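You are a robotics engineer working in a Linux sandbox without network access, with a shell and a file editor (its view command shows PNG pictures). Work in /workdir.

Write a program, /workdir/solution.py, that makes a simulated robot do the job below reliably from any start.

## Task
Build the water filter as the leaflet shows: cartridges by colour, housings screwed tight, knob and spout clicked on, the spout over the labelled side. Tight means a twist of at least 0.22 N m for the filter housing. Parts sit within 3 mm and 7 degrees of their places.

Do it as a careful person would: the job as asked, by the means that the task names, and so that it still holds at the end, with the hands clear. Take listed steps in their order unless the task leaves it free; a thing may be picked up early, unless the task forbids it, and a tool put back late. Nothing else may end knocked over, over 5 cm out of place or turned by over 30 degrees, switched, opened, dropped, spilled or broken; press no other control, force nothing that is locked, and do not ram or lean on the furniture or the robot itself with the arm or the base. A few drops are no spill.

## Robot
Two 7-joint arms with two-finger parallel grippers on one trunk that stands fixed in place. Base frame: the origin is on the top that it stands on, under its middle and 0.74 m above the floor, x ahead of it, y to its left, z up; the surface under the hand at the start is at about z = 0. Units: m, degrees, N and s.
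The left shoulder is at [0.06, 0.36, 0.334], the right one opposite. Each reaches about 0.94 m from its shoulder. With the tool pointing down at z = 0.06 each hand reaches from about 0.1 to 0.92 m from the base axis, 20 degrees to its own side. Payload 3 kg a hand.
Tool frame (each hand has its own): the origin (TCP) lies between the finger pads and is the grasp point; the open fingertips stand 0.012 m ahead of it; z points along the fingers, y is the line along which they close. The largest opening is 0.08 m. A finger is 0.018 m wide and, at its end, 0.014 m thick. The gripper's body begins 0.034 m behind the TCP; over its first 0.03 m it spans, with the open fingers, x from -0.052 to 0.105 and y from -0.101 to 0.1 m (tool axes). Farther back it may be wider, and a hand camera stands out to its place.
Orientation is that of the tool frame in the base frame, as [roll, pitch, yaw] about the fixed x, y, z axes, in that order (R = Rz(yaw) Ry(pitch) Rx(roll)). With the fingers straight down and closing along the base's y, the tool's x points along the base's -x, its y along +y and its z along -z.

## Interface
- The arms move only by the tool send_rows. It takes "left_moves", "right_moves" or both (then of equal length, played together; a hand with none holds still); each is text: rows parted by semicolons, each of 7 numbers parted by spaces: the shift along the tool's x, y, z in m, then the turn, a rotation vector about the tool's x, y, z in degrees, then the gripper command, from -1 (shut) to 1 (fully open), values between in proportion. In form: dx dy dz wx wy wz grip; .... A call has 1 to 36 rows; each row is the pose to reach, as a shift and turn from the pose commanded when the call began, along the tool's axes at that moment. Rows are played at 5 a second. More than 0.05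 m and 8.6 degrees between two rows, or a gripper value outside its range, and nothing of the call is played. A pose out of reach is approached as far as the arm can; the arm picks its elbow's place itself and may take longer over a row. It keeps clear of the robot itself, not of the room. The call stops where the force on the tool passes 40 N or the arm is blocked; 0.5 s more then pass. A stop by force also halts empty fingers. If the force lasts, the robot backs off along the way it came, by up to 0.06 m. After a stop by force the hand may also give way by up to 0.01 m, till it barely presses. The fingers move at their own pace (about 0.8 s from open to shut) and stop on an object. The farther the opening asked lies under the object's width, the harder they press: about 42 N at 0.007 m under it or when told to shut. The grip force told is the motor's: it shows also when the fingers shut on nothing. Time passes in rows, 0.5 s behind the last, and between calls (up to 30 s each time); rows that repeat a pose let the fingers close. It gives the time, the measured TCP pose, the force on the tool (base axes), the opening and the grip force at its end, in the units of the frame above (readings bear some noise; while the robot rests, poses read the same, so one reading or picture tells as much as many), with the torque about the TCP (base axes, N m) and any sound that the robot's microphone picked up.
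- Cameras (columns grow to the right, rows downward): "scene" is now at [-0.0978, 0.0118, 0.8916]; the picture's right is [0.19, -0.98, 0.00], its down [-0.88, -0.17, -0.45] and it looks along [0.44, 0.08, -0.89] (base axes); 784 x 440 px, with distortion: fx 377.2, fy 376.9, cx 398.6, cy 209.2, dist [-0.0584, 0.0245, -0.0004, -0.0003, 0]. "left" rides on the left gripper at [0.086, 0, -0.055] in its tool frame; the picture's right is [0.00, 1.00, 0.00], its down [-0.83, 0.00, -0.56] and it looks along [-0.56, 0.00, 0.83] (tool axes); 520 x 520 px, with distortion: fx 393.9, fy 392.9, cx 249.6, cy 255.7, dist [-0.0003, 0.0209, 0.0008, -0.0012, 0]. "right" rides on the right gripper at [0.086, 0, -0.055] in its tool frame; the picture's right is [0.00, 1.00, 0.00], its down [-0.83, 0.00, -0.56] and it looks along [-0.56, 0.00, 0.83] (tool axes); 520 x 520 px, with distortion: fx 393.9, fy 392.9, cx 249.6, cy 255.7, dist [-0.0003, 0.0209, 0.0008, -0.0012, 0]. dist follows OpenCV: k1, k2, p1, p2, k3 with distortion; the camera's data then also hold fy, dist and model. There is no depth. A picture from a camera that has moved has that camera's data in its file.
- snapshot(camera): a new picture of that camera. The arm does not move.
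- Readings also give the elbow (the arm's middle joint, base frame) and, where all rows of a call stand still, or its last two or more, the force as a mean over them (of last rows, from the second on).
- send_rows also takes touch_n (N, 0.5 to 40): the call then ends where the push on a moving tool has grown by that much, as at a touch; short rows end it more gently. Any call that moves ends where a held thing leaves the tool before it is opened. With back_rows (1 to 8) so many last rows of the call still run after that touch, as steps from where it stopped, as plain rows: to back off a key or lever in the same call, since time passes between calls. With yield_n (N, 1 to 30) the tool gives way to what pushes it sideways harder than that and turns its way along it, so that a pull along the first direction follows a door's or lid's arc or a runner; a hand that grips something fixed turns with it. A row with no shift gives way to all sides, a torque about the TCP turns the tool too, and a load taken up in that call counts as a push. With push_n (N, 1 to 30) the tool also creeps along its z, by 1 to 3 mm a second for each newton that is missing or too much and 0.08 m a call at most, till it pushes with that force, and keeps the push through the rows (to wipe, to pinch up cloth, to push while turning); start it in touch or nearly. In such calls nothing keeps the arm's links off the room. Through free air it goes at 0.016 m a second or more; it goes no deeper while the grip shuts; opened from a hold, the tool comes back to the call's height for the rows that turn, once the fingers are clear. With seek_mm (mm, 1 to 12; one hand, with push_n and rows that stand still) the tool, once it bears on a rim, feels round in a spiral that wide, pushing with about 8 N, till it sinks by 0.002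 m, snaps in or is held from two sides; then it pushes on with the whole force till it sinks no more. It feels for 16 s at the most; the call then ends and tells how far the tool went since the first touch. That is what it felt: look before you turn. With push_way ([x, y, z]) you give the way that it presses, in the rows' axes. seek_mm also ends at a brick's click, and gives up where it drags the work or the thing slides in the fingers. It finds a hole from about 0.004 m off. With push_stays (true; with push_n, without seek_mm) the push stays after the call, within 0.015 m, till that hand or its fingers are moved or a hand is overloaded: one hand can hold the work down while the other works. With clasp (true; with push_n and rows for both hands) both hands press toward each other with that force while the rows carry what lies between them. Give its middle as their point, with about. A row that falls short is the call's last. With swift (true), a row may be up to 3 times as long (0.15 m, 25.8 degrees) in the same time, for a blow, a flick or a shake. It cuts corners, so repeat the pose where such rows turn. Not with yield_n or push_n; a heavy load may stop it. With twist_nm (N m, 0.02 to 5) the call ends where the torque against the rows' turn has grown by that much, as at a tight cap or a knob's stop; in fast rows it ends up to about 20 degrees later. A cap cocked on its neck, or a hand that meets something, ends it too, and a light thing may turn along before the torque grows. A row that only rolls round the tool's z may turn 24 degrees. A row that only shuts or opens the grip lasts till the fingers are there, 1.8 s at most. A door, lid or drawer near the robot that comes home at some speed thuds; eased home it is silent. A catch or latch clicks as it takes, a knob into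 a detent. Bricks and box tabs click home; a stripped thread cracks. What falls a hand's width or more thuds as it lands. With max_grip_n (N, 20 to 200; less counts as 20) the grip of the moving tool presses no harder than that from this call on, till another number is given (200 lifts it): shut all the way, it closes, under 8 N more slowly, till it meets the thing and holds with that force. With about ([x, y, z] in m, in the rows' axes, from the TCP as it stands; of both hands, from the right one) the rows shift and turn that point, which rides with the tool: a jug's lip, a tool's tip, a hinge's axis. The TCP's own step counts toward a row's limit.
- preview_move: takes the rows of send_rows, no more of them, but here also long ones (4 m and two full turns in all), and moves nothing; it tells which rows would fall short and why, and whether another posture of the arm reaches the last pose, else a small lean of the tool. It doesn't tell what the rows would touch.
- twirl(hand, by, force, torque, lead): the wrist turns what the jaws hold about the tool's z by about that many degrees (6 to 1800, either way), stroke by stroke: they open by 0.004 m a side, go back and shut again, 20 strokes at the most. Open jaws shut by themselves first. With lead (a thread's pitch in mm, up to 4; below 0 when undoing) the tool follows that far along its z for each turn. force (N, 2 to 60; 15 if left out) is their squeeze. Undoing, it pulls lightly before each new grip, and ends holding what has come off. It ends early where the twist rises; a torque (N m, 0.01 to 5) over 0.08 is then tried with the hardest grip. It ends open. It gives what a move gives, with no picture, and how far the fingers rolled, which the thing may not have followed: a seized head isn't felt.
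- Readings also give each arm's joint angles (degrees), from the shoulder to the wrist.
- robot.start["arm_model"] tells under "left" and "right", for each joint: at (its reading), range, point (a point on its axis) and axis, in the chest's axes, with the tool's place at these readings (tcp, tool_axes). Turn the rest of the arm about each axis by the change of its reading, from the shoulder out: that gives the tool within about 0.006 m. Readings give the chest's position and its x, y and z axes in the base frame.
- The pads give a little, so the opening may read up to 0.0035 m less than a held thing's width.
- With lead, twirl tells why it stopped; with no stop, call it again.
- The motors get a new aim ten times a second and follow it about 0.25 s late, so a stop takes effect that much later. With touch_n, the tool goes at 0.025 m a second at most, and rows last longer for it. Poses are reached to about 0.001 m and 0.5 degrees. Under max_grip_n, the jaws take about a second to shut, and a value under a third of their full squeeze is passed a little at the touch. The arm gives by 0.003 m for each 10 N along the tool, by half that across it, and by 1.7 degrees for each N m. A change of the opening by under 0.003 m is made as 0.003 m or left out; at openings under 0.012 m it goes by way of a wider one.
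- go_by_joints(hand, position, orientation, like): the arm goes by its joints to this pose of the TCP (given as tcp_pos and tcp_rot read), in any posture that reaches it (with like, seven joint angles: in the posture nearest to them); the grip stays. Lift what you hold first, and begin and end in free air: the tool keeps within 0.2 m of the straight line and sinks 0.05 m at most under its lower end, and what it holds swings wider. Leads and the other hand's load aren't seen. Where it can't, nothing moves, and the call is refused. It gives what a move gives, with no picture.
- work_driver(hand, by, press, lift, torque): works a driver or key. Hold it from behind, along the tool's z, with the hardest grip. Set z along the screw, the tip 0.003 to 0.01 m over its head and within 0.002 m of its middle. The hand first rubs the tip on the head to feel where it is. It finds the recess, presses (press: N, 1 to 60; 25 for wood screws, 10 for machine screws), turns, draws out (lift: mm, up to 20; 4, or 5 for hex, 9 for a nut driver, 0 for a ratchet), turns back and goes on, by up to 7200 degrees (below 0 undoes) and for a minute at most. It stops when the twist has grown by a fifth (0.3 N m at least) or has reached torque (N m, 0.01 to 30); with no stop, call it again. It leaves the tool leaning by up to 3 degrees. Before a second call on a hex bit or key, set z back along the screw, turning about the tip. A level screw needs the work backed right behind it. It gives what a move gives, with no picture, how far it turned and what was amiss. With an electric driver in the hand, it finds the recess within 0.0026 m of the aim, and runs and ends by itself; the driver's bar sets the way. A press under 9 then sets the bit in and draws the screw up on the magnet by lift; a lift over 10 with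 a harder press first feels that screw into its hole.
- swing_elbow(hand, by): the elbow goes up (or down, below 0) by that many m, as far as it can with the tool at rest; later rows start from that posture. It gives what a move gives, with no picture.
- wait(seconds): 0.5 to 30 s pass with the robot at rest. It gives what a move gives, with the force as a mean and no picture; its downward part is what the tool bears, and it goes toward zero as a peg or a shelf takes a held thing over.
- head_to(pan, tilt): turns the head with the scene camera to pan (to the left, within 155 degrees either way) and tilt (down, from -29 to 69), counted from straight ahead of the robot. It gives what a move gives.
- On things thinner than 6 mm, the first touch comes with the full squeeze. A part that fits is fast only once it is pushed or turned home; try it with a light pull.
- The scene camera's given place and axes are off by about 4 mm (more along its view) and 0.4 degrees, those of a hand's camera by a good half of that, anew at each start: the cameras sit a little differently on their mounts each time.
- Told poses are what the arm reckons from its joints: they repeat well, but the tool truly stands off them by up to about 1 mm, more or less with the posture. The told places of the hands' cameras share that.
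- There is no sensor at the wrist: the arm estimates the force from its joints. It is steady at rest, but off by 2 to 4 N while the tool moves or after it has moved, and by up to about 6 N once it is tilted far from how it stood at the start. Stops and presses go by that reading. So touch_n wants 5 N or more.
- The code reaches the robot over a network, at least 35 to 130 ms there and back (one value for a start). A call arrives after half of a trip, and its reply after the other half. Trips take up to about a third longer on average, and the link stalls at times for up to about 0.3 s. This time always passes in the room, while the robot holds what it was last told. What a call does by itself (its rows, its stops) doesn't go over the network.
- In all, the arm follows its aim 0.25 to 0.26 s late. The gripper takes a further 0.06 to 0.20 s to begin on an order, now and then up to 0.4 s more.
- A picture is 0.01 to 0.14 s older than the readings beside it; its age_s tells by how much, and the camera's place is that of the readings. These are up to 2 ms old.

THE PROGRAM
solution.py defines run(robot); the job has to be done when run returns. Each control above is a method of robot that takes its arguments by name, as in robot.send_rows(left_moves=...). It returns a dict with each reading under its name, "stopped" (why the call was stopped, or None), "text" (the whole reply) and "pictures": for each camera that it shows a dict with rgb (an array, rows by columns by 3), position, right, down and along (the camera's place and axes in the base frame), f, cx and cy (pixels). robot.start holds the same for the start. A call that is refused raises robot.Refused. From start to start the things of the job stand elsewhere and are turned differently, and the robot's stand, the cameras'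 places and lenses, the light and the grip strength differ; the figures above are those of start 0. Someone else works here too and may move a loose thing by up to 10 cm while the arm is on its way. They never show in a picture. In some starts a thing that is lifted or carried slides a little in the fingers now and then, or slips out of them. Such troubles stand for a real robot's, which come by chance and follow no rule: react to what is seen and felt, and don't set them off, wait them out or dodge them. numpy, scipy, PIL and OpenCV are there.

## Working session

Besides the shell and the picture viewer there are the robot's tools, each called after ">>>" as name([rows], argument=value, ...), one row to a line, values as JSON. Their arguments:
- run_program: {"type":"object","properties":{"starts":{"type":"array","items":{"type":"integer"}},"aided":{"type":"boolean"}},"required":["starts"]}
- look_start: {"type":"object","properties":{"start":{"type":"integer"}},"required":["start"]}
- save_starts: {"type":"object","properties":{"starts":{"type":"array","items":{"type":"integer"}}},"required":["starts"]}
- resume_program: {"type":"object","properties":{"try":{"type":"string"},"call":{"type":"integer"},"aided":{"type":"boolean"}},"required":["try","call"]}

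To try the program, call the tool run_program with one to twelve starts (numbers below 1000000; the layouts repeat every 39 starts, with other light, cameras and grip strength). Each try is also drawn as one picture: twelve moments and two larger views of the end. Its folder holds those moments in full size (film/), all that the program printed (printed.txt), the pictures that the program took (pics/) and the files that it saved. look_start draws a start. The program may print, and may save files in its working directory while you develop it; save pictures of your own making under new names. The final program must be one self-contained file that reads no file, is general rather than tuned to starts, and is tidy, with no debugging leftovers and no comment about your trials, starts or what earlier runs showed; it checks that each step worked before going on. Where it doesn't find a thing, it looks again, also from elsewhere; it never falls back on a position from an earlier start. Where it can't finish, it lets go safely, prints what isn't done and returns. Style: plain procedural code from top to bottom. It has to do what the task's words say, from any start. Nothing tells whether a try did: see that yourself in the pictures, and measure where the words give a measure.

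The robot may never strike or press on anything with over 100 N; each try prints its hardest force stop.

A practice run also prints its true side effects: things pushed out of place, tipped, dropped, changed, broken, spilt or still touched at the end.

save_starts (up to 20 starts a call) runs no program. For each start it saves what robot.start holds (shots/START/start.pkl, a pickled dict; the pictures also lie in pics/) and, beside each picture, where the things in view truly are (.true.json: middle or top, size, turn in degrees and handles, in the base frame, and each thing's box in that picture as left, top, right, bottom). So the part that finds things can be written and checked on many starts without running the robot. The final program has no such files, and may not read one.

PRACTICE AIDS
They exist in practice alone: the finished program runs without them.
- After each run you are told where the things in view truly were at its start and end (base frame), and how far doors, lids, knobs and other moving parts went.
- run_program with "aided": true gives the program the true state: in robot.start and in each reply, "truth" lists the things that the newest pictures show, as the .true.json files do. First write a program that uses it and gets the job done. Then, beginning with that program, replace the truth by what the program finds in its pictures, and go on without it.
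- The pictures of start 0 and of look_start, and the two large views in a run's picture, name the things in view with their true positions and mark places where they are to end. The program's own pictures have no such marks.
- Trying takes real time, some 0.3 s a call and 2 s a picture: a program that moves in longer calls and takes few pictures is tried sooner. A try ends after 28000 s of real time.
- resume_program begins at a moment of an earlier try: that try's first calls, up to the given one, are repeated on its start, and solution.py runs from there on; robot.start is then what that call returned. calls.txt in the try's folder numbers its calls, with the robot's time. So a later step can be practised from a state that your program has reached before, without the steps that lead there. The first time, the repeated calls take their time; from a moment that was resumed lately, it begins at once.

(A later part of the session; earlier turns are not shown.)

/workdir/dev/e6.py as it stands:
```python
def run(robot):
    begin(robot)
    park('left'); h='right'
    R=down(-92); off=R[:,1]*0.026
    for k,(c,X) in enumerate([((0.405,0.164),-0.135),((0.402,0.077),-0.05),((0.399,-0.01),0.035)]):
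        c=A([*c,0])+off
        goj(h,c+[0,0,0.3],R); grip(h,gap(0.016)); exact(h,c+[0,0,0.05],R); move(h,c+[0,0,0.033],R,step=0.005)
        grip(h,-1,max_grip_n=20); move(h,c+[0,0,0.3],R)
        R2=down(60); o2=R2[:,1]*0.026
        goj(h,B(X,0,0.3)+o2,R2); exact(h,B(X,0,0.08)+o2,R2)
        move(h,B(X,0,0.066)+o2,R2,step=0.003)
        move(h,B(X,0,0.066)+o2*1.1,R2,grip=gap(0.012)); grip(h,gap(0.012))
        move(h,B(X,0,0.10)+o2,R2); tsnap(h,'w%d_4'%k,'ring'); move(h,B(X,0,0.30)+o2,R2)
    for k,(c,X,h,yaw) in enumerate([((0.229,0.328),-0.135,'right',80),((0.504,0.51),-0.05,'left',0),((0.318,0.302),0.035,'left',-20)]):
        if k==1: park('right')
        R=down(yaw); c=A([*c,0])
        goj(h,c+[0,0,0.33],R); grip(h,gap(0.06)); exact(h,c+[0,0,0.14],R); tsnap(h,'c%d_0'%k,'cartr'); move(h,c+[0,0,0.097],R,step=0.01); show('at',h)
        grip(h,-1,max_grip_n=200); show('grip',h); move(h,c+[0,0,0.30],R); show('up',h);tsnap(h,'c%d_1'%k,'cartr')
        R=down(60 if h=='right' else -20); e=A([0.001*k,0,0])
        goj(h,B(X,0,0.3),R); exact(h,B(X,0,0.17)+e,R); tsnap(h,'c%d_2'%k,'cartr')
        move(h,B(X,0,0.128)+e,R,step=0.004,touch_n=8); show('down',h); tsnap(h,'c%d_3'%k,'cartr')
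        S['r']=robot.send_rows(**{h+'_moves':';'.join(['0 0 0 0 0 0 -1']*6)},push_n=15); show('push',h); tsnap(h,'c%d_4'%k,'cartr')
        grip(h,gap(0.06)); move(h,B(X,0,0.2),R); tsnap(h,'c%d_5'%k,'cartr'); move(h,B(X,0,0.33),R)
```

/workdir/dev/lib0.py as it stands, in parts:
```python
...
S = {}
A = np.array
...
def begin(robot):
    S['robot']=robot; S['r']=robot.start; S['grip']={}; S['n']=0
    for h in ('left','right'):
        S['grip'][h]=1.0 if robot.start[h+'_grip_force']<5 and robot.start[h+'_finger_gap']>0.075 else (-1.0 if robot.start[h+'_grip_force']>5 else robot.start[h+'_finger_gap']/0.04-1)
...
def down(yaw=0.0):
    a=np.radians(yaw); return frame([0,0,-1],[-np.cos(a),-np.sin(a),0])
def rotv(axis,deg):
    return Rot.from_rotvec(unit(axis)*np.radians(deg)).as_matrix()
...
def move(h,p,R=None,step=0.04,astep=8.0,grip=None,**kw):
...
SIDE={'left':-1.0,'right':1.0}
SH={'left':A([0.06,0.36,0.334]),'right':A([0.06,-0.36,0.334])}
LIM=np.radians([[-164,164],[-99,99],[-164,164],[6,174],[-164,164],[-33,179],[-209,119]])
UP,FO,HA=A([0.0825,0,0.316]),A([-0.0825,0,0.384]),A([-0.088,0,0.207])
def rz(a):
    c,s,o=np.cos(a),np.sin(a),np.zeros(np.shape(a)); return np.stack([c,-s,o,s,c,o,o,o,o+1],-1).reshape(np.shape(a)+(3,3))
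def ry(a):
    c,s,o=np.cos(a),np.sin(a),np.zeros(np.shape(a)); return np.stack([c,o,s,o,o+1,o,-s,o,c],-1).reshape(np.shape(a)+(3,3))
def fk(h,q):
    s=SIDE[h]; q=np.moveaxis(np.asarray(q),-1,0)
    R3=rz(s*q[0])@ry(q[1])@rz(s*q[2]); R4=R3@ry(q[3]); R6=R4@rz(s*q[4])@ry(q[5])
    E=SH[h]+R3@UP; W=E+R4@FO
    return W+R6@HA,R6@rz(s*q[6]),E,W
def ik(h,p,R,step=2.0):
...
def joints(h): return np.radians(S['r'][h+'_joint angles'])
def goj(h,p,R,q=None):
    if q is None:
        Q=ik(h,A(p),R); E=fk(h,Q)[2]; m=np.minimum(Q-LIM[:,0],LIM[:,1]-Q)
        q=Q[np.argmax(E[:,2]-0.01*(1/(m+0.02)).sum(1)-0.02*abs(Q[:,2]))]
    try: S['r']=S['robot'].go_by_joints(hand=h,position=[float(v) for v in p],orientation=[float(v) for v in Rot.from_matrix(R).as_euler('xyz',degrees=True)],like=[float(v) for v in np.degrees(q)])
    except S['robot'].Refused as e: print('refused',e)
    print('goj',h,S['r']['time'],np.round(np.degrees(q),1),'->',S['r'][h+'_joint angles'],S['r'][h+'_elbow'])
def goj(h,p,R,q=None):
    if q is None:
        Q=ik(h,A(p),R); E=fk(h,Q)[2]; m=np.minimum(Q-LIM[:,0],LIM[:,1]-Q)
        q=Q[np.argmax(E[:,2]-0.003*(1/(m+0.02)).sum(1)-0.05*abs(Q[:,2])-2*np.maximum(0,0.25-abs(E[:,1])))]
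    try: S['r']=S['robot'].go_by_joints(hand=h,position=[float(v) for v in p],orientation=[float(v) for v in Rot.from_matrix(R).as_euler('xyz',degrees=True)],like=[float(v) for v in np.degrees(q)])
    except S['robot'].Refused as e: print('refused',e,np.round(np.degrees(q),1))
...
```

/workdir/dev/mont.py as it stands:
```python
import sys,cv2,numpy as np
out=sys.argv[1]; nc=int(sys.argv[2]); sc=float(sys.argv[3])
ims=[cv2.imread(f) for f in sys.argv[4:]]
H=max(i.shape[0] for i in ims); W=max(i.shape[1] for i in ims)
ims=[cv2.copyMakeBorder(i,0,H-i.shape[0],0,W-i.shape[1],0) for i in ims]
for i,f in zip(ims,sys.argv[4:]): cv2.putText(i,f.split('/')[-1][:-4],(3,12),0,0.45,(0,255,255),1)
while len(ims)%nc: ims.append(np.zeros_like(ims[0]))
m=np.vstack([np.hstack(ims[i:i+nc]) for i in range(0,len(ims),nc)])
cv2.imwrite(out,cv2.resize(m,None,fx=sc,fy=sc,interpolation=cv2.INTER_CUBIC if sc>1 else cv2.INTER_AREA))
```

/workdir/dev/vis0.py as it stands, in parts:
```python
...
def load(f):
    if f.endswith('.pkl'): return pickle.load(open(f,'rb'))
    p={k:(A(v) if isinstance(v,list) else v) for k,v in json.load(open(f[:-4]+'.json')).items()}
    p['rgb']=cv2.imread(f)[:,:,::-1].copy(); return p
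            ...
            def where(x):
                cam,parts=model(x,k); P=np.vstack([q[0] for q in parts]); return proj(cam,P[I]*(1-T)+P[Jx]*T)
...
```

View /workdir/view/a.png

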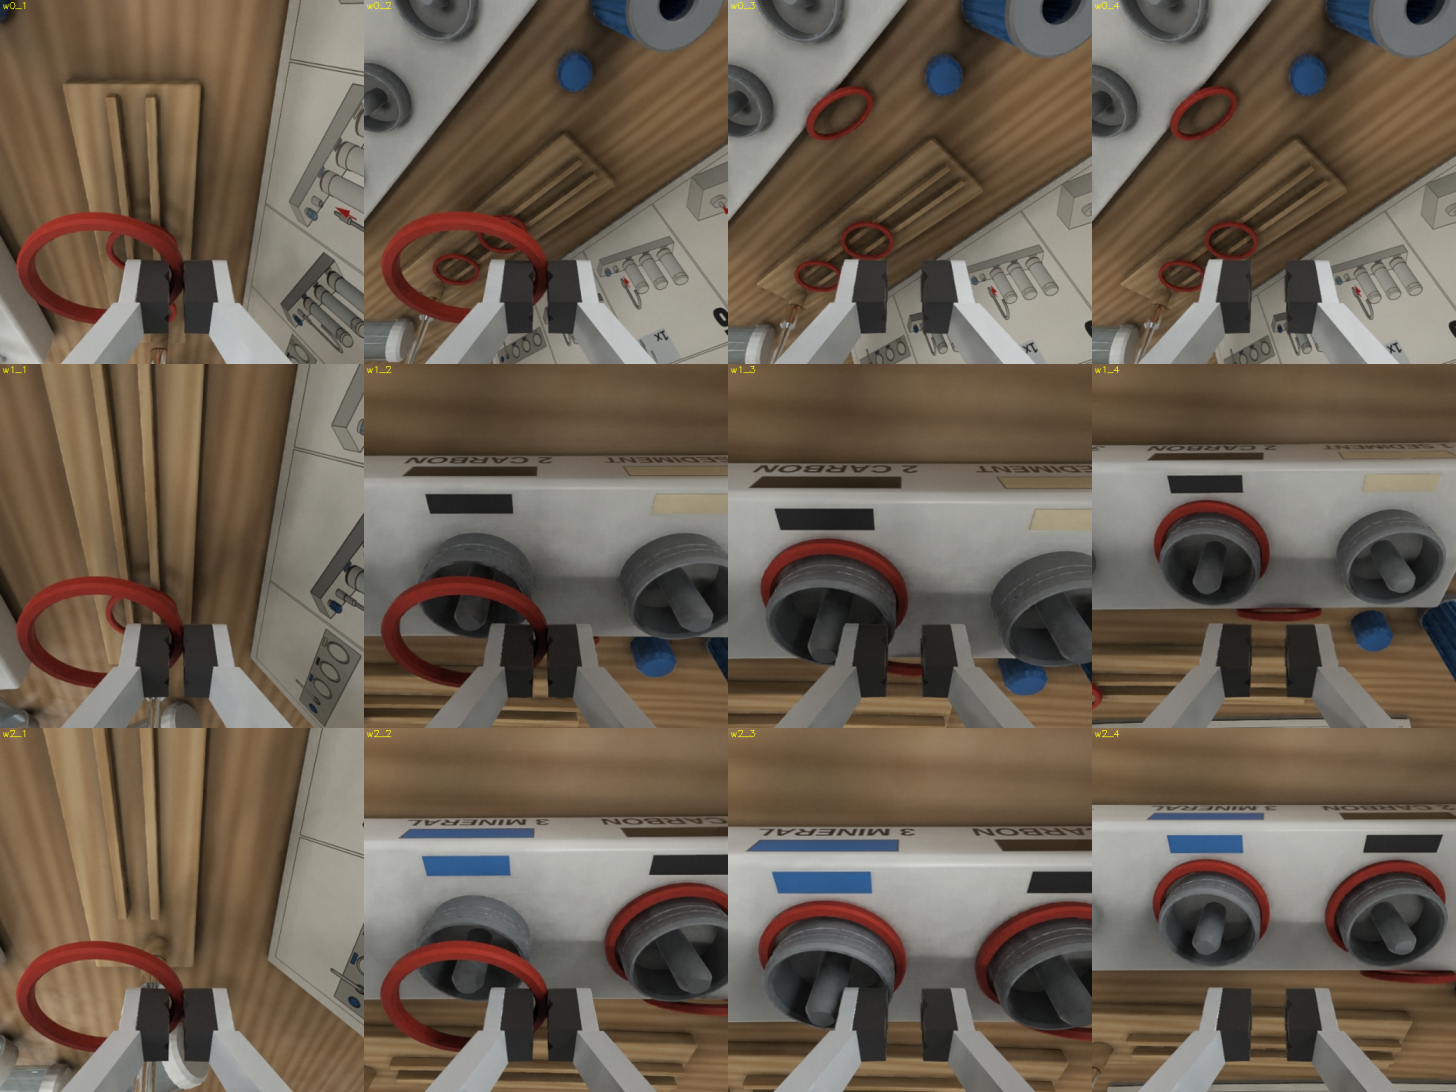

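```bash
cd /workdir; cat >> dev/lib0.py <<'EOF'
BALLS=A([
 [0,0,0,-0.27,0.085],[0,-0.08,0,-0.28,0.08],
 [1,0,0,-0.17,0.06],[1,0,-0.03,-0.09,0.06],[1,0,-0.07,0,0.062],[1,0,0,0,0.06],
 [2,0,0.07,0,0.062],[2,0,0.035,0.08,0.06],[2,0,0,0.16,0.058],
 [3,0,0,0.23,0.058],[3,0.045,0.03,0.28,0.058],[3,0.0825,0.055,0.316,0.056],
 [4,0,-0.055,0,0.056],[4,-0.045,-0.03,0.04,0.058],[4,-0.0825,0,0.10,0.058],
 [5,0,0,-0.22,0.058],[5,0,0.04,-0.17,0.045],[5,0,0.07,-0.115,0.04],[5,0,0.08,-0.06,0.04],[5,0,0.075,0,0.055],
 [6,0,0,0,0.055],[6,-0.088,0,-0.035,0.05],[6,-0.088,0,0.02,0.05],
 [7,0,0,-0.13,0.047],[7,0,0.075,-0.11,0.03],[7,0,-0.075,-0.11,0.03],[7,0,0.077,-0.06,0.032],[7,0,-0.077,-0.06,0.032],[7,0,0.035,-0.065,0.034],[7,0,-0.035,-0.065,0.034],[7,-0.03,0,-0.06,0.028],[7,0.093,0,-0.065,0.024],[7,0.05,0,-0.08,0.018],[7,0,0.048,-0.012,0.024],[7,0,-0.048,-0.012,0.024]])
LINK=BALLS[:,0].astype(int)
def balls(h,q):
    s=SIDE[h]; q=np.moveaxis(np.asarray(q),-1,0)
    R1=rz(s*q[0]);R2=R1@ry(q[1]);R3=R2@rz(s*q[2]); R4=R3@ry(q[3]); R5=R4@rz(s*q[4]); R6=R5@ry(q[5])
    E=SH[h]+R3@UP; W=E+R4@FO; O=SH[h]+0*E
    Rs=np.stack([rz(0*q[0]),R1,R2,R3,R4,R5,R6,R6@rz(s*q[6])],-3); Os=np.stack([O,O,O,O,E,W,W,W+R6@HA],-2)
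    return Os[...,LINK,:]+np.einsum('...nij,nj->...ni',Rs[...,LINK,:,:],BALLS[:,1:4])
EOF
cat > dev/e7.py <<'EOF'
def run(robot):
    begin(robot); rng=np.random.default_rng(1); D=[]
    def rec(h):
        t=[l for l in S['r']['text'].split('\n') if 'out of reach' in l]
        if t and 'meet' in t[0]: D.append((h,t[0],joints('left'),joints('right')))
    def tq(h,q):
        p,R,_,_=fk(h,np.radians(q))
        try: goj(h,p,R,np.radians(q)); return True
        except robot.Refused: return False
    for i in range(60):
        h,o=('right','left') if i%2 else ('left','right'); s=SIDE[h]
        tq(h,[0,-10,0,110,0,80,-30]); 
        if i%6<2: tq(o,[rng.uniform(-60,0),rng.uniform(-30,10),rng.uniform(-50,0),95,0,95,-30])
        else: tq(o,[-30,0,0,95,0,85,-30])
        yaw=rng.uniform(-90,90); kind=(i//2)%3
        if kind==0:
            p=[0.38,s*0.12,rng.uniform(0.3,0.4)]; t=[rng.uniform(0.05,0.2),s*0.36,rng.uniform(0.2,0.35)]; yaw=s*rng.uniform(0,160)
        elif kind==1:
            p=[0.3,rng.uniform(-0.1,0.1),0.3]; t=[-0.05,rng.uniform(-0.08,0.08),rng.uniform(0.12,0.35)]; yaw=s*rng.uniform(0,160)
        else:
            p=[0.4,-s*0.3,0.33]; t=[0.1,-s*0.34,rng.uniform(0.15,0.3)]; yaw=s*rng.uniform(-20,150)
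        R=down(yaw)
        try: goj(h,p,R)
        except (robot.Refused,ValueError): continue
        if kind==2: R=rotv([0,1,0],rng.uniform(20,50))@R
        move(h,t,R,step=0.03); rec(h); move(h,p,down(yaw))
    pickle.dump(D,open('D.pkl','wb')); print(len(D))
EOF
cat dev/lib0.py dev/e7.py > solution.py
```

```text
(no output)
```

>>> run_program(starts=[7])

```text
start 7: the program ran to its end; ended at 767 s after 300 calls; force stops 0; side effects: none; picture: runs/011_start7/film.png
truly, at the start (base frame, m): filter base middle [0.208, 0.05, 0.032], turned -102.0 degrees; sealing ring middle [0.371, 0.185, 0.023], turned -94.0 degrees; sediment cartridge middle [0.251, 0.381, 0.056], turned -48.0 degrees; sealing ring middle [0.365, 0.098, 0.023], turned -94.0 degrees; carbon cartridge middle [0.335, 0.323, 0.056], turned -98.0 degrees; sealing ring middle [0.358, 0.012, 0.023], turned -94.0 degrees; mineral cartridge middle [0.227, 0.29, 0.056], turned -83.0 degrees; filter housing middle [0.205, -0.265, 0.028], turned -107.0 degrees; filter housing middle [0.31, -0.31, 0.028], turned 90.0 degrees; filter housing middle [0.552, -0.239, 0.028], turned -53.0 degrees; valve knob middle [0.399, 0.296, 0.01], turned -176.0 degrees; filter spout middle [0.36, -0.087, 0.095], turned -4.0 degrees; filter leaflet middle [0.574, 0.148, 0.133], turned -77.0 degrees; ribbed parts board middle [0.363, 0.075, 0.016], turned -94.0 degrees
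truly, at the end (base frame, m): filter base middle [0.208, 0.05, 0.032], turned -102.0 degrees; sealing ring middle [0.371, 0.185, 0.023], turned -94.0 degrees; sediment cartridge middle [0.251, 0.381, 0.056], turned -48.0 degrees; sealing ring middle [0.365, 0.098, 0.023], turned -94.0 degrees; carbon cartridge middle [0.335, 0.323, 0.056], turned -98.0 degrees; sealing ring middle [0.358, 0.012, 0.023], turned -94.0 degrees; mineral cartridge middle [0.227, 0.29, 0.056], turned -83.0 degrees; filter housing middle [0.205, -0.265, 0.028], turned -107.0 degrees; filter housing middle [0.31, -0.31, 0.028], turned 90.0 degrees; filter housing middle [0.552, -0.239, 0.028], turned -53.0 degrees; valve knob middle [0.399, 0.296, 0.01], turned -176.0 degrees; filter spout middle [0.36, -0.087, 0.095], turned -4.0 degrees; milk pan middle [0.44, -0.71, 0.189], turned -170.0 degrees
60
```

```bash
cd /workdir; R=$(ls -d runs/*|tail -1); cp $R/D.pkl dev/D1.pkl; cat > /tmp/m.py <<'EOF'
exec(open('/workdir/dev/lib0.py').read())
D=pickle.load(open('/workdir/dev/D1.pkl','rb')); r=BALLS[:,4]
for h,t,ql,qr in D:
    a,b=balls('left',ql),balls('right',qr)
    if h=='right': a,b=b,a
    d=np.linalg.norm(a[:,None]-b[None],axis=2)-r[:,None]-r[None]; i,j=np.unravel_index(d.argmin(),d.shape)
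    e=np.linalg.norm(a[:,None]-a[None],axis=2)-r[:,None]-r[None]; e[~((LINK[:,None]>=5)&(LINK[None]<=2))]=9; k,l=np.unravel_index(e.argmin(),e.shape)
    z=np.clip(a[:,2],0,0.9); m=np.linalg.norm(a-np.c_[-0.12*z,0*z,z],axis=1)-r; n=m.argmin()
    print(h[0],t.split('meet')[1][:22],'other %.3f (%d,%d) self %.3f (%d,%d) mast %.3f (%d)'%(d.min(),i,j,e.min(),k,l,m.min(),n),a[n].round(2))
EOF
python3 /tmp/m.py
```

```text
l  the other arm; short  other 0.025 (27,6) self 0.212 (15,8) mast 0.191 (13) [0.11 0.16 0.65]
r  the other arm; short  other 0.004 (26,4) self 0.216 (15,8) mast 0.155 (11) [ 0.06 -0.17  0.6 ]
l  the robot's body; sho other 0.140 (24,6) self 0.118 (15,8) mast 0.017 (27) [0.02 0.   0.29]
r  the robot's body; sho other 0.122 (27,4) self 0.142 (15,8) mast -0.006 (19) [-0.03 -0.03  0.54]
l  the robot's body; sho other 0.460 (4,6) self 0.009 (31,5) mast 0.224 (12) [-0.14  0.27  0.59]
r  the robot's body; sho other 0.419 (17,4) self -0.008 (26,6) mast 0.129 (11) [-0.14 -0.17  0.52]
l  the other arm; short  other 0.028 (30,6) self 0.213 (15,8) mast 0.158 (13) [0.08 0.15 0.64]
r  the other arm; short  other 0.005 (26,4) self 0.223 (15,8) mast 0.142 (11) [ 0.06 -0.15  0.59]
l  the robot's body; sho other 0.118 (27,6) self 0.124 (15,8) mast 0.010 (31) [-0.03  0.03  0.37]
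r  the robot's body; sho other 0.140 (30,4) self 0.146 (15,8) mast 0.003 (19) [-0.04 -0.05  0.53]
l  the robot's body; sho other 0.377 (13,6) self -0.010 (27,4) mast 0.090 (13) [-0.08  0.15  0.52]
r  the robot's body; sho other 0.419 (17,4) self -0.002 (31,6) mast 0.134 (11) [-0.15 -0.16  0.49]
l  the other arm; short  other 0.024 (31,6) self 0.218 (15,8) mast 0.191 (13) [0.12 0.15 0.65]
r  the other arm; short  other 0.022 (21,12) self 0.217 (15,8) mast 0.159 (17) [0.11 0.07 0.59]
l  the robot's body; sho other 0.180 (25,6) self 0.095 (15,8) mast 0.006 (27) [-0.01 -0.03  0.26]
r  the robot's body; sho other 0.139 (26,4) self 0.098 (15,8) mast 0.007 (31) [-0.01 -0.02  0.31]
l  the robot's body; sho other 0.461 (4,6) self 0.004 (31,4) mast 0.229 (13) [-0.12  0.28  0.58]
r  the robot's body; sho other 0.467 (6,4) self 0.002 (26,5) mast 0.242 (6) [ 0.04 -0.29  0.33]
l  the other arm; short  other 0.002 (27,7) self 0.221 (15,8) mast 0.157 (13) [0.08 0.14 0.65]
r  the other arm; short  other 0.023 (26,4) self 0.208 (15,8) mast 0.170 (17) [0.13 0.05 0.58]
l  the robot's body; sho other 0.176 (26,6) self 0.116 (15,8) mast 0.001 (29) [-0.02  0.03  0.38]
r  the robot's body; sho other 0.179 (24,4) self 0.088 (15,8) mast 0.008 (28) [0.01 0.01 0.25]
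l  the robot's body; sho other 0.327 (13,6) self -0.000 (27,4) mast 0.053 (13) [-0.09  0.11  0.44]
r  the robot's body; sho other 0.470 (6,4) self 0.008 (26,5) mast 0.242 (6) [ 0.05 -0.29  0.33]
l  the other arm; short  other 0.010 (31,6) self 0.213 (15,8) mast 0.162 (13) [0.11 0.12 0.62]
r  the other arm; short  other 0.027 (26,4) self 0.214 (15,8) mast 0.164 (17) [0.12 0.06 0.6 ]
l  the robot's body; sho other 0.118 (27,6) self 0.122 (15,8) mast 0.009 (31) [-0.02  0.03  0.36]
r  the robot's body; sho other 0.105 (25,4) self 0.115 (15,8) mast 0.007 (28) [0.01 0.   0.29]
l  the robot's body; sho other 0.459 (4,6) self 0.005 (27,4) mast 0.244 (4) [0.06 0.29 0.33]
r  the robot's body; sho other 0.465 (6,4) self 0.003 (33,6) mast 0.242 (6) [ 0.05 -0.29  0.33]
l  the other arm; short  other 0.010 (27,6) self 0.211 (15,8) mast 0.168 (13) [0.11 0.13 0.63]
r  the other arm; short  other 0.013 (24,5) self 0.229 (15,8) mast 0.204 (11) [ 0.15 -0.14  0.56]
l  the robot's body; sho other 0.198 (26,6) self 0.097 (15,8) mast 0.011 (30) [-0.    0.01  0.33]
r  the robot's body; sho other 0.161 (22,4) self 0.107 (15,8) mast 0.007 (28) [-0.01  0.04  0.23]
l  the robot's body; sho other 0.450 (12,6) self -0.009 (31,4) mast 0.156 (13) [-0.14  0.2   0.52]
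r  the robot's body; sho other 0.421 (17,4) self 0.005 (26,6) mast 0.139 (11) [-0.16 -0.17  0.49]
l  the other arm; short  other 0.015 (30,6) self 0.215 (15,8) mast 0.193 (13) [0.14 0.14 0.63]
r  the other arm; short  other 0.020 (26,4) self 0.208 (15,8) mast 0.168 (17) [0.13 0.06 0.56]
l  the robot's body; sho other 0.118 (27,6) self 0.111 (15,8) mast 0.005 (31) [-0.03  0.03  0.32]
r  the robot's body; sho other 0.205 (24,4) self 0.072 (15,8) mast 0.009 (26) [0.01 0.01 0.24]
l  the robot's body; sho other 0.461 (4,6) self 0.002 (27,4) mast 0.244 (4) [0.06 0.29 0.33]
r  the robot's body; sho other 0.466 (6,4) self 0.001 (33,5) mast 0.242 (6) [ 0.05 -0.29  0.33]
l  the other arm; short  other 0.001 (27,5) self 0.222 (15,8) mast 0.158 (12) [0.08 0.15 0.59]
r  the other arm; short  other 0.016 (26,4) self 0.211 (15,8) mast 0.151 (17) [0.11 0.07 0.57]
l  the robot's body; sho other 0.082 (25,6) self 0.123 (15,8) mast 0.025 (31) [ 0.02 -0.    0.27]
r  the robot's body; sho other 0.094 (24,4) self 0.124 (15,8) mast 0.008 (19) [-0.03 -0.06  0.42]
l  the robot's body; sho other 0.447 (12,6) self -0.011 (31,4) mast 0.138 (12) [-0.12  0.19  0.55]
r  the robot's body; sho other 0.427 (17,4) self -0.008 (31,6) mast 0.154 (11) [-0.17 -0.18  0.49]
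l  the other arm; short  other 0.012 (31,6) self 0.217 (15,8) mast 0.208 (12) [0.11 0.19 0.61]
r  the other arm; short  other 0.011 (26,4) self 0.231 (15,8) mast 0.134 (11) [ 0.06 -0.14  0.58]
l  the robot's body; sho other 0.110 (25,6) self 0.105 (15,8) mast 0.007 (31) [-0.    0.    0.26]
r  the robot's body; sho other 0.112 (25,4) self 0.127 (15,8) mast 0.001 (19) [-0.01 -0.03  0.44]
l  the robot's body; sho other 0.300 (13,6) self -0.005 (31,4) mast 0.034 (13) [-0.07  0.09  0.42]
r  the robot's body; sho other 0.449 (18,4) self -0.002 (26,6) mast 0.189 (11) [-0.18 -0.22  0.52]
l  the other arm; short  other 0.008 (27,5) self 0.225 (15,8) mast 0.166 (13) [0.12 0.12 0.62]
r  the other arm; short  other 0.010 (26,4) self 0.206 (15,8) mast 0.161 (17) [0.13 0.06 0.54]
l  the robot's body; sho other 0.131 (23,6) self 0.119 (15,8) mast 0.018 (27) [ 0.01 -0.03  0.26]
r  the robot's body; sho other 0.255 (30,4) self 0.072 (15,8) mast 0.018 (30) [-0.01 -0.04  0.26]
l  the robot's body; sho other 0.359 (13,6) self 0.001 (31,4) mast 0.071 (13) [-0.08  0.13  0.49]
r  the robot's body; sho other 0.352 (11,4) self -0.003 (26,6) mast 0.066 (11) [-0.12 -0.1   0.44]
```

```bash
cd /workdir; cat >> dev/lib0.py <<'EOF'
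OTHER={'left':'right','right':'left'}
def qcost(h,Q):
    a=balls(h,Q); b=balls(OTHER[h],joints(OTHER[h])); r=BALLS[:,4]
    d=(np.linalg.norm(a[:,9:,None]-b[None,None],axis=3)-r[9:,None]-r).min((1,2))-0.03
    e=(np.linalg.norm(a[:,15:,None]-a[:,None,:9],axis=3)-r[15:,None]-r[:9]).min((1,2))-0.01
    z=np.clip(a[...,2],0,0.9); m=(np.linalg.norm(a-np.stack([-0.12*z,0*z,z],-1),axis=2)-r).min(1)-0.025
    c=np.minimum(np.minimum(d,e),m); l=np.minimum(Q-LIM[:,0],LIM[:,1]-Q)
    return np.where(c>0,0.002/(c+0.005),99)+0.003*(1/(l+0.02)).sum(1)+0.05*abs(Q[:,2])-a[:,11,2]
def goj(h,p,R,q=None):
    if q is None:
        Q=ik(h,A(p),R); c=qcost(h,Q); q=Q[c.argmin()]
        if c.min()>50: print('no free posture',h,p)
    def one(q):
        p,R,_,_=fk(h,q)
        S['r']=S['robot'].go_by_joints(hand=h,position=[float(v) for v in p],orientation=[float(v) for v in Rot.from_matrix(R).as_euler('xyz',degrees=True)],like=[float(v) for v in np.degrees(q)])
    try: one(q)
    except S['robot'].Refused as e:
        print('refused',e,np.round(np.degrees(joints(h))),np.round(np.degrees(q)))
        q0=joints(h)
        for f in (0.33,0.67,1): one(q0+(q-q0)*f)
def park(h):
    q=np.radians([25,-22,-45,90,0,100,-30]); p,R,_,_=fk(h,q); goj(h,p,R,q)
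EOF
sed -i 's/R2=down(60)/R2=down(30)/; s/R=down(60 if/R=down(30 if/; s/-0.135,.right.,80/-0.135,"right",0/' dev/e6.py; cat dev/lib0.py dev/e6.py > solution.py
```

```text
(no output)
```

>>> run_program(starts=[0], aided=true)

```text
start 0: the program ran to its end; ended at 169 s after 113 calls; force stops 0; side effects: none; picture: runs/012_start0/film.png
truly, at the start (base frame, m): filter base middle [0.235, 0.089, 0.032], turned -90.0 degrees; sealing ring middle [0.405, 0.164, 0.023], turned -92.0 degrees; sediment cartridge middle [0.229, 0.328, 0.056], turned 25.0 degrees; sealing ring middle [0.402, 0.077, 0.023], turned -92.0 degrees; carbon cartridge middle [0.504, 0.51, 0.056], turned -62.0 degrees; sealing ring middle [0.399, -0.01, 0.023], turned -92.0 degrees; mineral cartridge middle [0.318, 0.302, 0.056], turned -173.0 degrees; filter housing middle [0.206, -0.163, 0.028], turned -161.0 degrees; filter housing middle [0.224, -0.274, 0.028], turned -3.0 degrees; filter housing middle [0.386, -0.236, 0.028], turned 41.0 degrees; valve knob middle [0.333, 0.248, 0.01], turned 173.0 degrees; filter spout middle [0.405, -0.108, 0.095], turned -2.0 degrees; filter leaflet middle [0.589, 0.115, 0.133], turned -89.0 degrees; ribbed parts board middle [0.401, 0.054, 0.016], turned -92.0 degrees
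truly, at the end (base frame, m): filter base middle [0.235, 0.089, 0.032], turned -90.0 degrees; sealing ring middle [0.234, 0.223, 0.04], turned 33.0 degrees; sediment cartridge middle [0.229, 0.328, 0.056], turned 25.0 degrees; sealing ring middle [0.234, 0.14, 0.049], turned 30.0 degrees; carbon cartridge middle [0.235, 0.139, 0.093], turned -82.0 degrees; sealing ring middle [0.235, 0.054, 0.048], turned 29.0 degrees; mineral cartridge middle [0.235, 0.054, 0.093], turned -173.0 degrees; filter housing middle [0.206, -0.163, 0.028], turned -161.0 degrees; filter housing middle [0.224, -0.274, 0.028], turned -3.0 degrees; filter housing middle [0.386, -0.236, 0.028], turned 41.0 degrees; filter spout middle [0.405, -0.108, 0.095], turned -2.0 degrees; ribbed parts board middle [0.401, 0.054, 0.016], turned -92.0 degrees; lid middle [0.64, -0.69, 0.283], turned -90.0 degrees; filter leaflet middle [0.589, 0.115, 0.133], turned -89.0 degrees
n cartridge [0.236, 0.139, 0.13] yaw -82.0 tilt 0 [0.074, 0.186] [0.037, 0.037, 0.112]
down l 136.5 [0.2353, 0.1391, 0.1329] [-179.9, -0.1, 159.8] F [0.1, 0.2, 0.3] M [-0.09, -0.04, -0.01] gap 0.0357 41.6 stopped in row 11 (left hand): the force on the tool changed by as much as was asked; the commanded pose now lies on the row's line, as far along as the tool got
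     ["stopped in row 11 (left hand): the force on the tool changed by as much as was asked; the commanded pose now lies on the row's line, as far along as the tool got"]
   T c1_3 carbon cartridge [0.235, 0.139, 0.093] yaw -82.0 tilt 0 [0.037, 0.149] [0.037, 0.037, 0.112]
push l 138.4 [0.2353, 0.139, 0.1328] [-179.9, 0.0, 159.8] F [-3.0, 2.1, 14.3] M [-0.13, 0.1, 0.06] gap 0.0357 41.6 
   T c1_4 carbon cartridge [0.235, 0.139, 0.093] yaw -82.0 tilt 0 [0.037, 0.149] [0.037, 0.037, 0.112]
   T c1_5 carbon cartridge [0.235, 0.139, 0.093] yaw -82.0 tilt 0 [0.037, 0.149] [0.037, 0.037, 0.112]
   T c2_0 mineral cartridge [0.318, 0.302, 0.056] yaw -173.0 tilt 0 [0.0, 0.112] [0.037, 0.037, 0.112]
at l 150.1 [0.3177, 0.3018, 0.097] [-179.7, 0.1, 159.8] F [0.4, 0.8, -0.7] M [-0.02, 0.14, 0.03] gap 0.0597 0.1 
grip l 151.7 [0.3177, 0.3019, 0.097] [-179.7, 0.1, 159.8] F [0.6, 1.0, -0.7] M [-0.03, 0.14, 0.03] gap 0.0357 41.7 
up l 153.5 [0.3176, 0.3011, 0.3] [179.7, 0.0, 160.2] F [1.0, 1.8, -1.9] M [-0.31, 0.08, -0.08] gap 0.0357 42.2 
   T c2_1 mineral cartridge [0.318, 0.301, 0.259] yaw -172.0 tilt 1 [0.202, 0.315] [0.037, 0.037, 0.112]
   T c2_2 mineral cartridge [0.238, 0.054, 0.129] yaw -172.0 tilt 0 [0.073, 0.186] [0.037, 0.037, 0.112]
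down l 162.3 [0.2363, 0.0544, 0.1343] [-179.5, -0.2, 160.0] F [-0.7, -1.5, 3.0] M [-0.33, 0.18, 0.08] gap 0.0357 41.7 stopped in row 11 (left hand): the force on the tool changed by as much as was asked; the commanded pose now lies on the row's line, as far along as the tool got
     ["stopped in row 11 (left hand): the force on the tool changed by as much as was asked; the commanded pose now lies on the row's line, as far along as the tool got"]
   T c2_3 mineral cartridge [0.236, 0.054, 0.093] yaw -173.0 tilt 1 [0.037, 0.15] [0.037, 0.037, 0.112]
push l 164.2 [0.2368, 0.0541, 0.1343] [-179.5, -0.4, 160.0] F [-3.1, 0.3, 12.4] M [-0.15, 0.37, 0.11] gap 0.0357 41.6 
   T c2_4 mineral cartridge [0.236, 0.054, 0.093] yaw -173.0 tilt 1 [0.037, 0.15] [0.037, 0.037, 0.112]
   T c2_5 mineral cartridge [0.235, 0.054, 0.093] yaw -173.0 tilt 0 [0.037, 0.149] [0.037, 0.037, 0.112]
```

```bash
cd /workdir; R=$(ls -d runs/*|tail -1); head -c 1500 $R/printed.txt; tail -1 $R/calls.txt; rm view/a.png; python3 dev/mont.py view/a.png 4 0.7 $R/c?_[0235].png
```

```text
   T w0_4 sealing ring [0.234, 0.223, 0.04] yaw 33.0 tilt 0 [0.037, 0.042] [0.057, 0.057, 0.005]
   T w1_4 sealing ring [0.234, 0.14, 0.049] yaw 30.0 tilt 20 [0.035, 0.062] [0.057, 0.057, 0.005]
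   T w2_4 sealing ring [0.235, 0.054, 0.048] yaw 29.0 tilt 17 [0.035, 0.061] [0.057, 0.057, 0.005]
no free posture right [0.229 0.328 0.33 ]
   T c0_0 sediment cartridge [0.229, 0.328, 0.056] yaw 25.0 tilt 0 [0.0, 0.112] [0.037, 0.037, 0.112]
at r 99.5 [0.2287, 0.3279, 0.2835] [179.9, -0.1, -179.9] F [0.1, -0.7, 1.3] M [-0.08, -0.03, -0.15] gap 0.0602 0.0 
     ['right hand out of reach, approached as far as the arm can: row 1 (row 1: the arm would meet the other arm; short by 0.01 m and 0.0 degrees)']
grip r 101.0 [0.2288, 0.3279, 0.2835] [179.9, -0.1, -179.9] F [0.2, -0.6, 1.3] M [-0.1, -0.01, -0.15] gap 0.0 32.9 
up r 101.8 [0.2289, 0.328, 0.3003] [179.9, -0.1, -179.9] F [-0.2, 0.4, 1.1] M [0.01, -0.05, 0.02] gap 0.0 32.4 
   T c0_1 sediment cartridge [0.229, 0.328, 0.056] yaw 25.0 tilt 0 [0.0, 0.112] [0.037, 0.037, 0.112]
   T c0_2 sediment cartridge [0.229, 0.328, 0.056] yaw 25.0 tilt 0 [0.0, 0.112] [0.037, 0.037, 0.112]
down r 108.5 [0.2346, 0.2244, 0.1279] [-179.7, -0.1, -150.2] F [0.1, 0.3, 1.4] M [0.01, -0.04, 0.15] gap 0.0 32.7 
   T c0_3 sediment cartridge [0.229, 0.328, 0.056] yaw 25.0 tilt 0 [0.0, 0.112] [0.037, 0.037, 0.112]
push r 110.5 [0.2345, 0.2246, 0.1069] [-179.7, -0.1, -150.2] F [-0.1, -0.6, 1.0] M [0.03, 0.04, 0.27] gap 0.0 32.8 
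   T c0_4 sediment cartridge [0.113 168.8 s send_rows
```

```bash
cd /workdir; for r in runs/*; do echo $r $(stat -c '%w' $r | cut -c12-19) $(stat -c '%y' $r | cut -c12-19) $(stat -c '%y' $r/solution.py 2>/dev/null| cut -c12-19) $(tail -1 $r/calls.txt 2>/dev/null); done; ls -la --time-style=full-iso runs/012_start0 | head -20; ls -la --time-style=full-iso dev
```

```text
runs/002_start1 19:38:19 19:38:20
runs/004_start0 19:44:03 19:45:14 19:44:03 38 38.1 s snapshot
runs/005_start0 19:46:30 19:47:57 19:46:30 32 40.9 s snapshot
runs/006_start0 19:52:11 19:54:12 19:52:11 71 63.0 s send_rows
runs/007_start0 19:55:54 19:59:16 19:55:54 71 75.1 s snapshot
runs/008_start0 20:01:55 20:04:03 20:01:55 51 78.8 s snapshot
runs/009_start0 20:05:37 20:08:56 20:05:37 62 90.4 s send_rows
runs/010_start0 20:10:30 20:11:40 20:10:30 10 22.8 s go_by_joints
runs/011_start7 20:13:36 20:33:34 20:13:36 300 767.2 s send_rows
runs/012_start0 20:35:30 20:42:02 20:35:30 113 168.8 s send_rows
total 25476
drwxr-xr-x  4 agent agent    4096 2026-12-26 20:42:02.918035315 +0000 .
drwxr-xr-x 12 agent agent    4096 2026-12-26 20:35:30.310052947 +0000 ..
-rw-r--r--  1 agent agent  813721 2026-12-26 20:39:05.658829524 +0000 c0_0.pkl
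-rw-r--r--  1 agent agent  316968 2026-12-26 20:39:05.654043276 +0000 c0_0.png
-rw-r--r--  1 agent agent  813721 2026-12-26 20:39:12.686375590 +0000 c0_1.pkl
-rw-r--r--  1 agent agent  319169 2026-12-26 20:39:12.682042960 +0000 c0_1.png
-rw-r--r--  1 agent agent  813849 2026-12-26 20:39:19.022084360 +0000 c0_2.pkl
-rw-r--r--  1 agent agent  358418 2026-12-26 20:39:19.018042676 +0000 c0_2.png
-rw-r--r--  1 agent agent  813849 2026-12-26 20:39:23.722893541 +0000 c0_3.pkl
-rw-r--r--  1 agent agent  348271 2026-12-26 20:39:23.718042465 +0000 c0_3.png
-rw-r--r--  1 agent agent  813849 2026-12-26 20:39:26.520420803 +0000 c0_4.pkl
-rw-r--r--  1 agent agent  343106 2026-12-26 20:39:26.514042339 +0000 c0_4.png
-rw-r--r--  1 agent agent  813849 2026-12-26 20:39:31.398884479 +0000 c0_5.pkl
-rw-r--r--  1 agent agent  359283 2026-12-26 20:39:31.394042120 +0000 c0_5.png
-rw-r--r--  1 agent agent  813717 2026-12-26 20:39:48.129042426 +0000 c1_0.pkl
-rw-r--r--  1 agent agent  325779 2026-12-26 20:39:48.122041369 +0000 c1_0.png
-rw-r--r--  1 agent agent  813589 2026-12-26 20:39:59.489344928 +0000 c1_1.pkl
-rw-r--r--  1 agent agent  340434 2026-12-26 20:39:59.482040859 +0000 c1_1.png
-rw-r--r--  1 agent agent  813849 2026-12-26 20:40:15.247175552 +0000 c1_2.pkl
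total 80
drwxr-xr-x 2 agent agent  4096 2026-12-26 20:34:51.534707710 +0000 .
drwxr-xr-x 8 agent agent  4096 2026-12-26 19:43:40.098192623 +0000 ..
-rw-r--r-- 1 agent agent 19454 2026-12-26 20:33:38.200682724 +0000 D1.pkl
-rw-r--r-- 1 agent agent  1187 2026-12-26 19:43:40.098192623 +0000 e1.py
-rw-r--r-- 1 agent agent  1147 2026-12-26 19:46:03.722186173 +0000 e2.py
-rw-r--r-- 1 agent agent  1204 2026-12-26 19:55:26.122160916 +0000 e3.py
-rw-r--r-- 1 agent agent  1185 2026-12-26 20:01:36.687141130 +0000 e4.py
-rw-r--r-- 1 agent agent   832 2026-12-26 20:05:11.158134643 +0000 e5.py
-rw-r--r-- 1 agent agent  1630 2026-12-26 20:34:51.534707710 +0000 e6.py
-rw-r--r-- 1 agent agent  1386 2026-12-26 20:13:11.498113071 +0000 e7.py
-rw-r--r-- 1 agent agent 10183 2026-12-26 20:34:51.522054689 +0000 lib0.py
-rw-r--r-- 1 agent agent   591 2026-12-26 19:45:29.606161730 +0000 mont.py
-rw-r--r-- 1 agent agent  5316 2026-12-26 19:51:14.254172227 +0000 vis0.py
```

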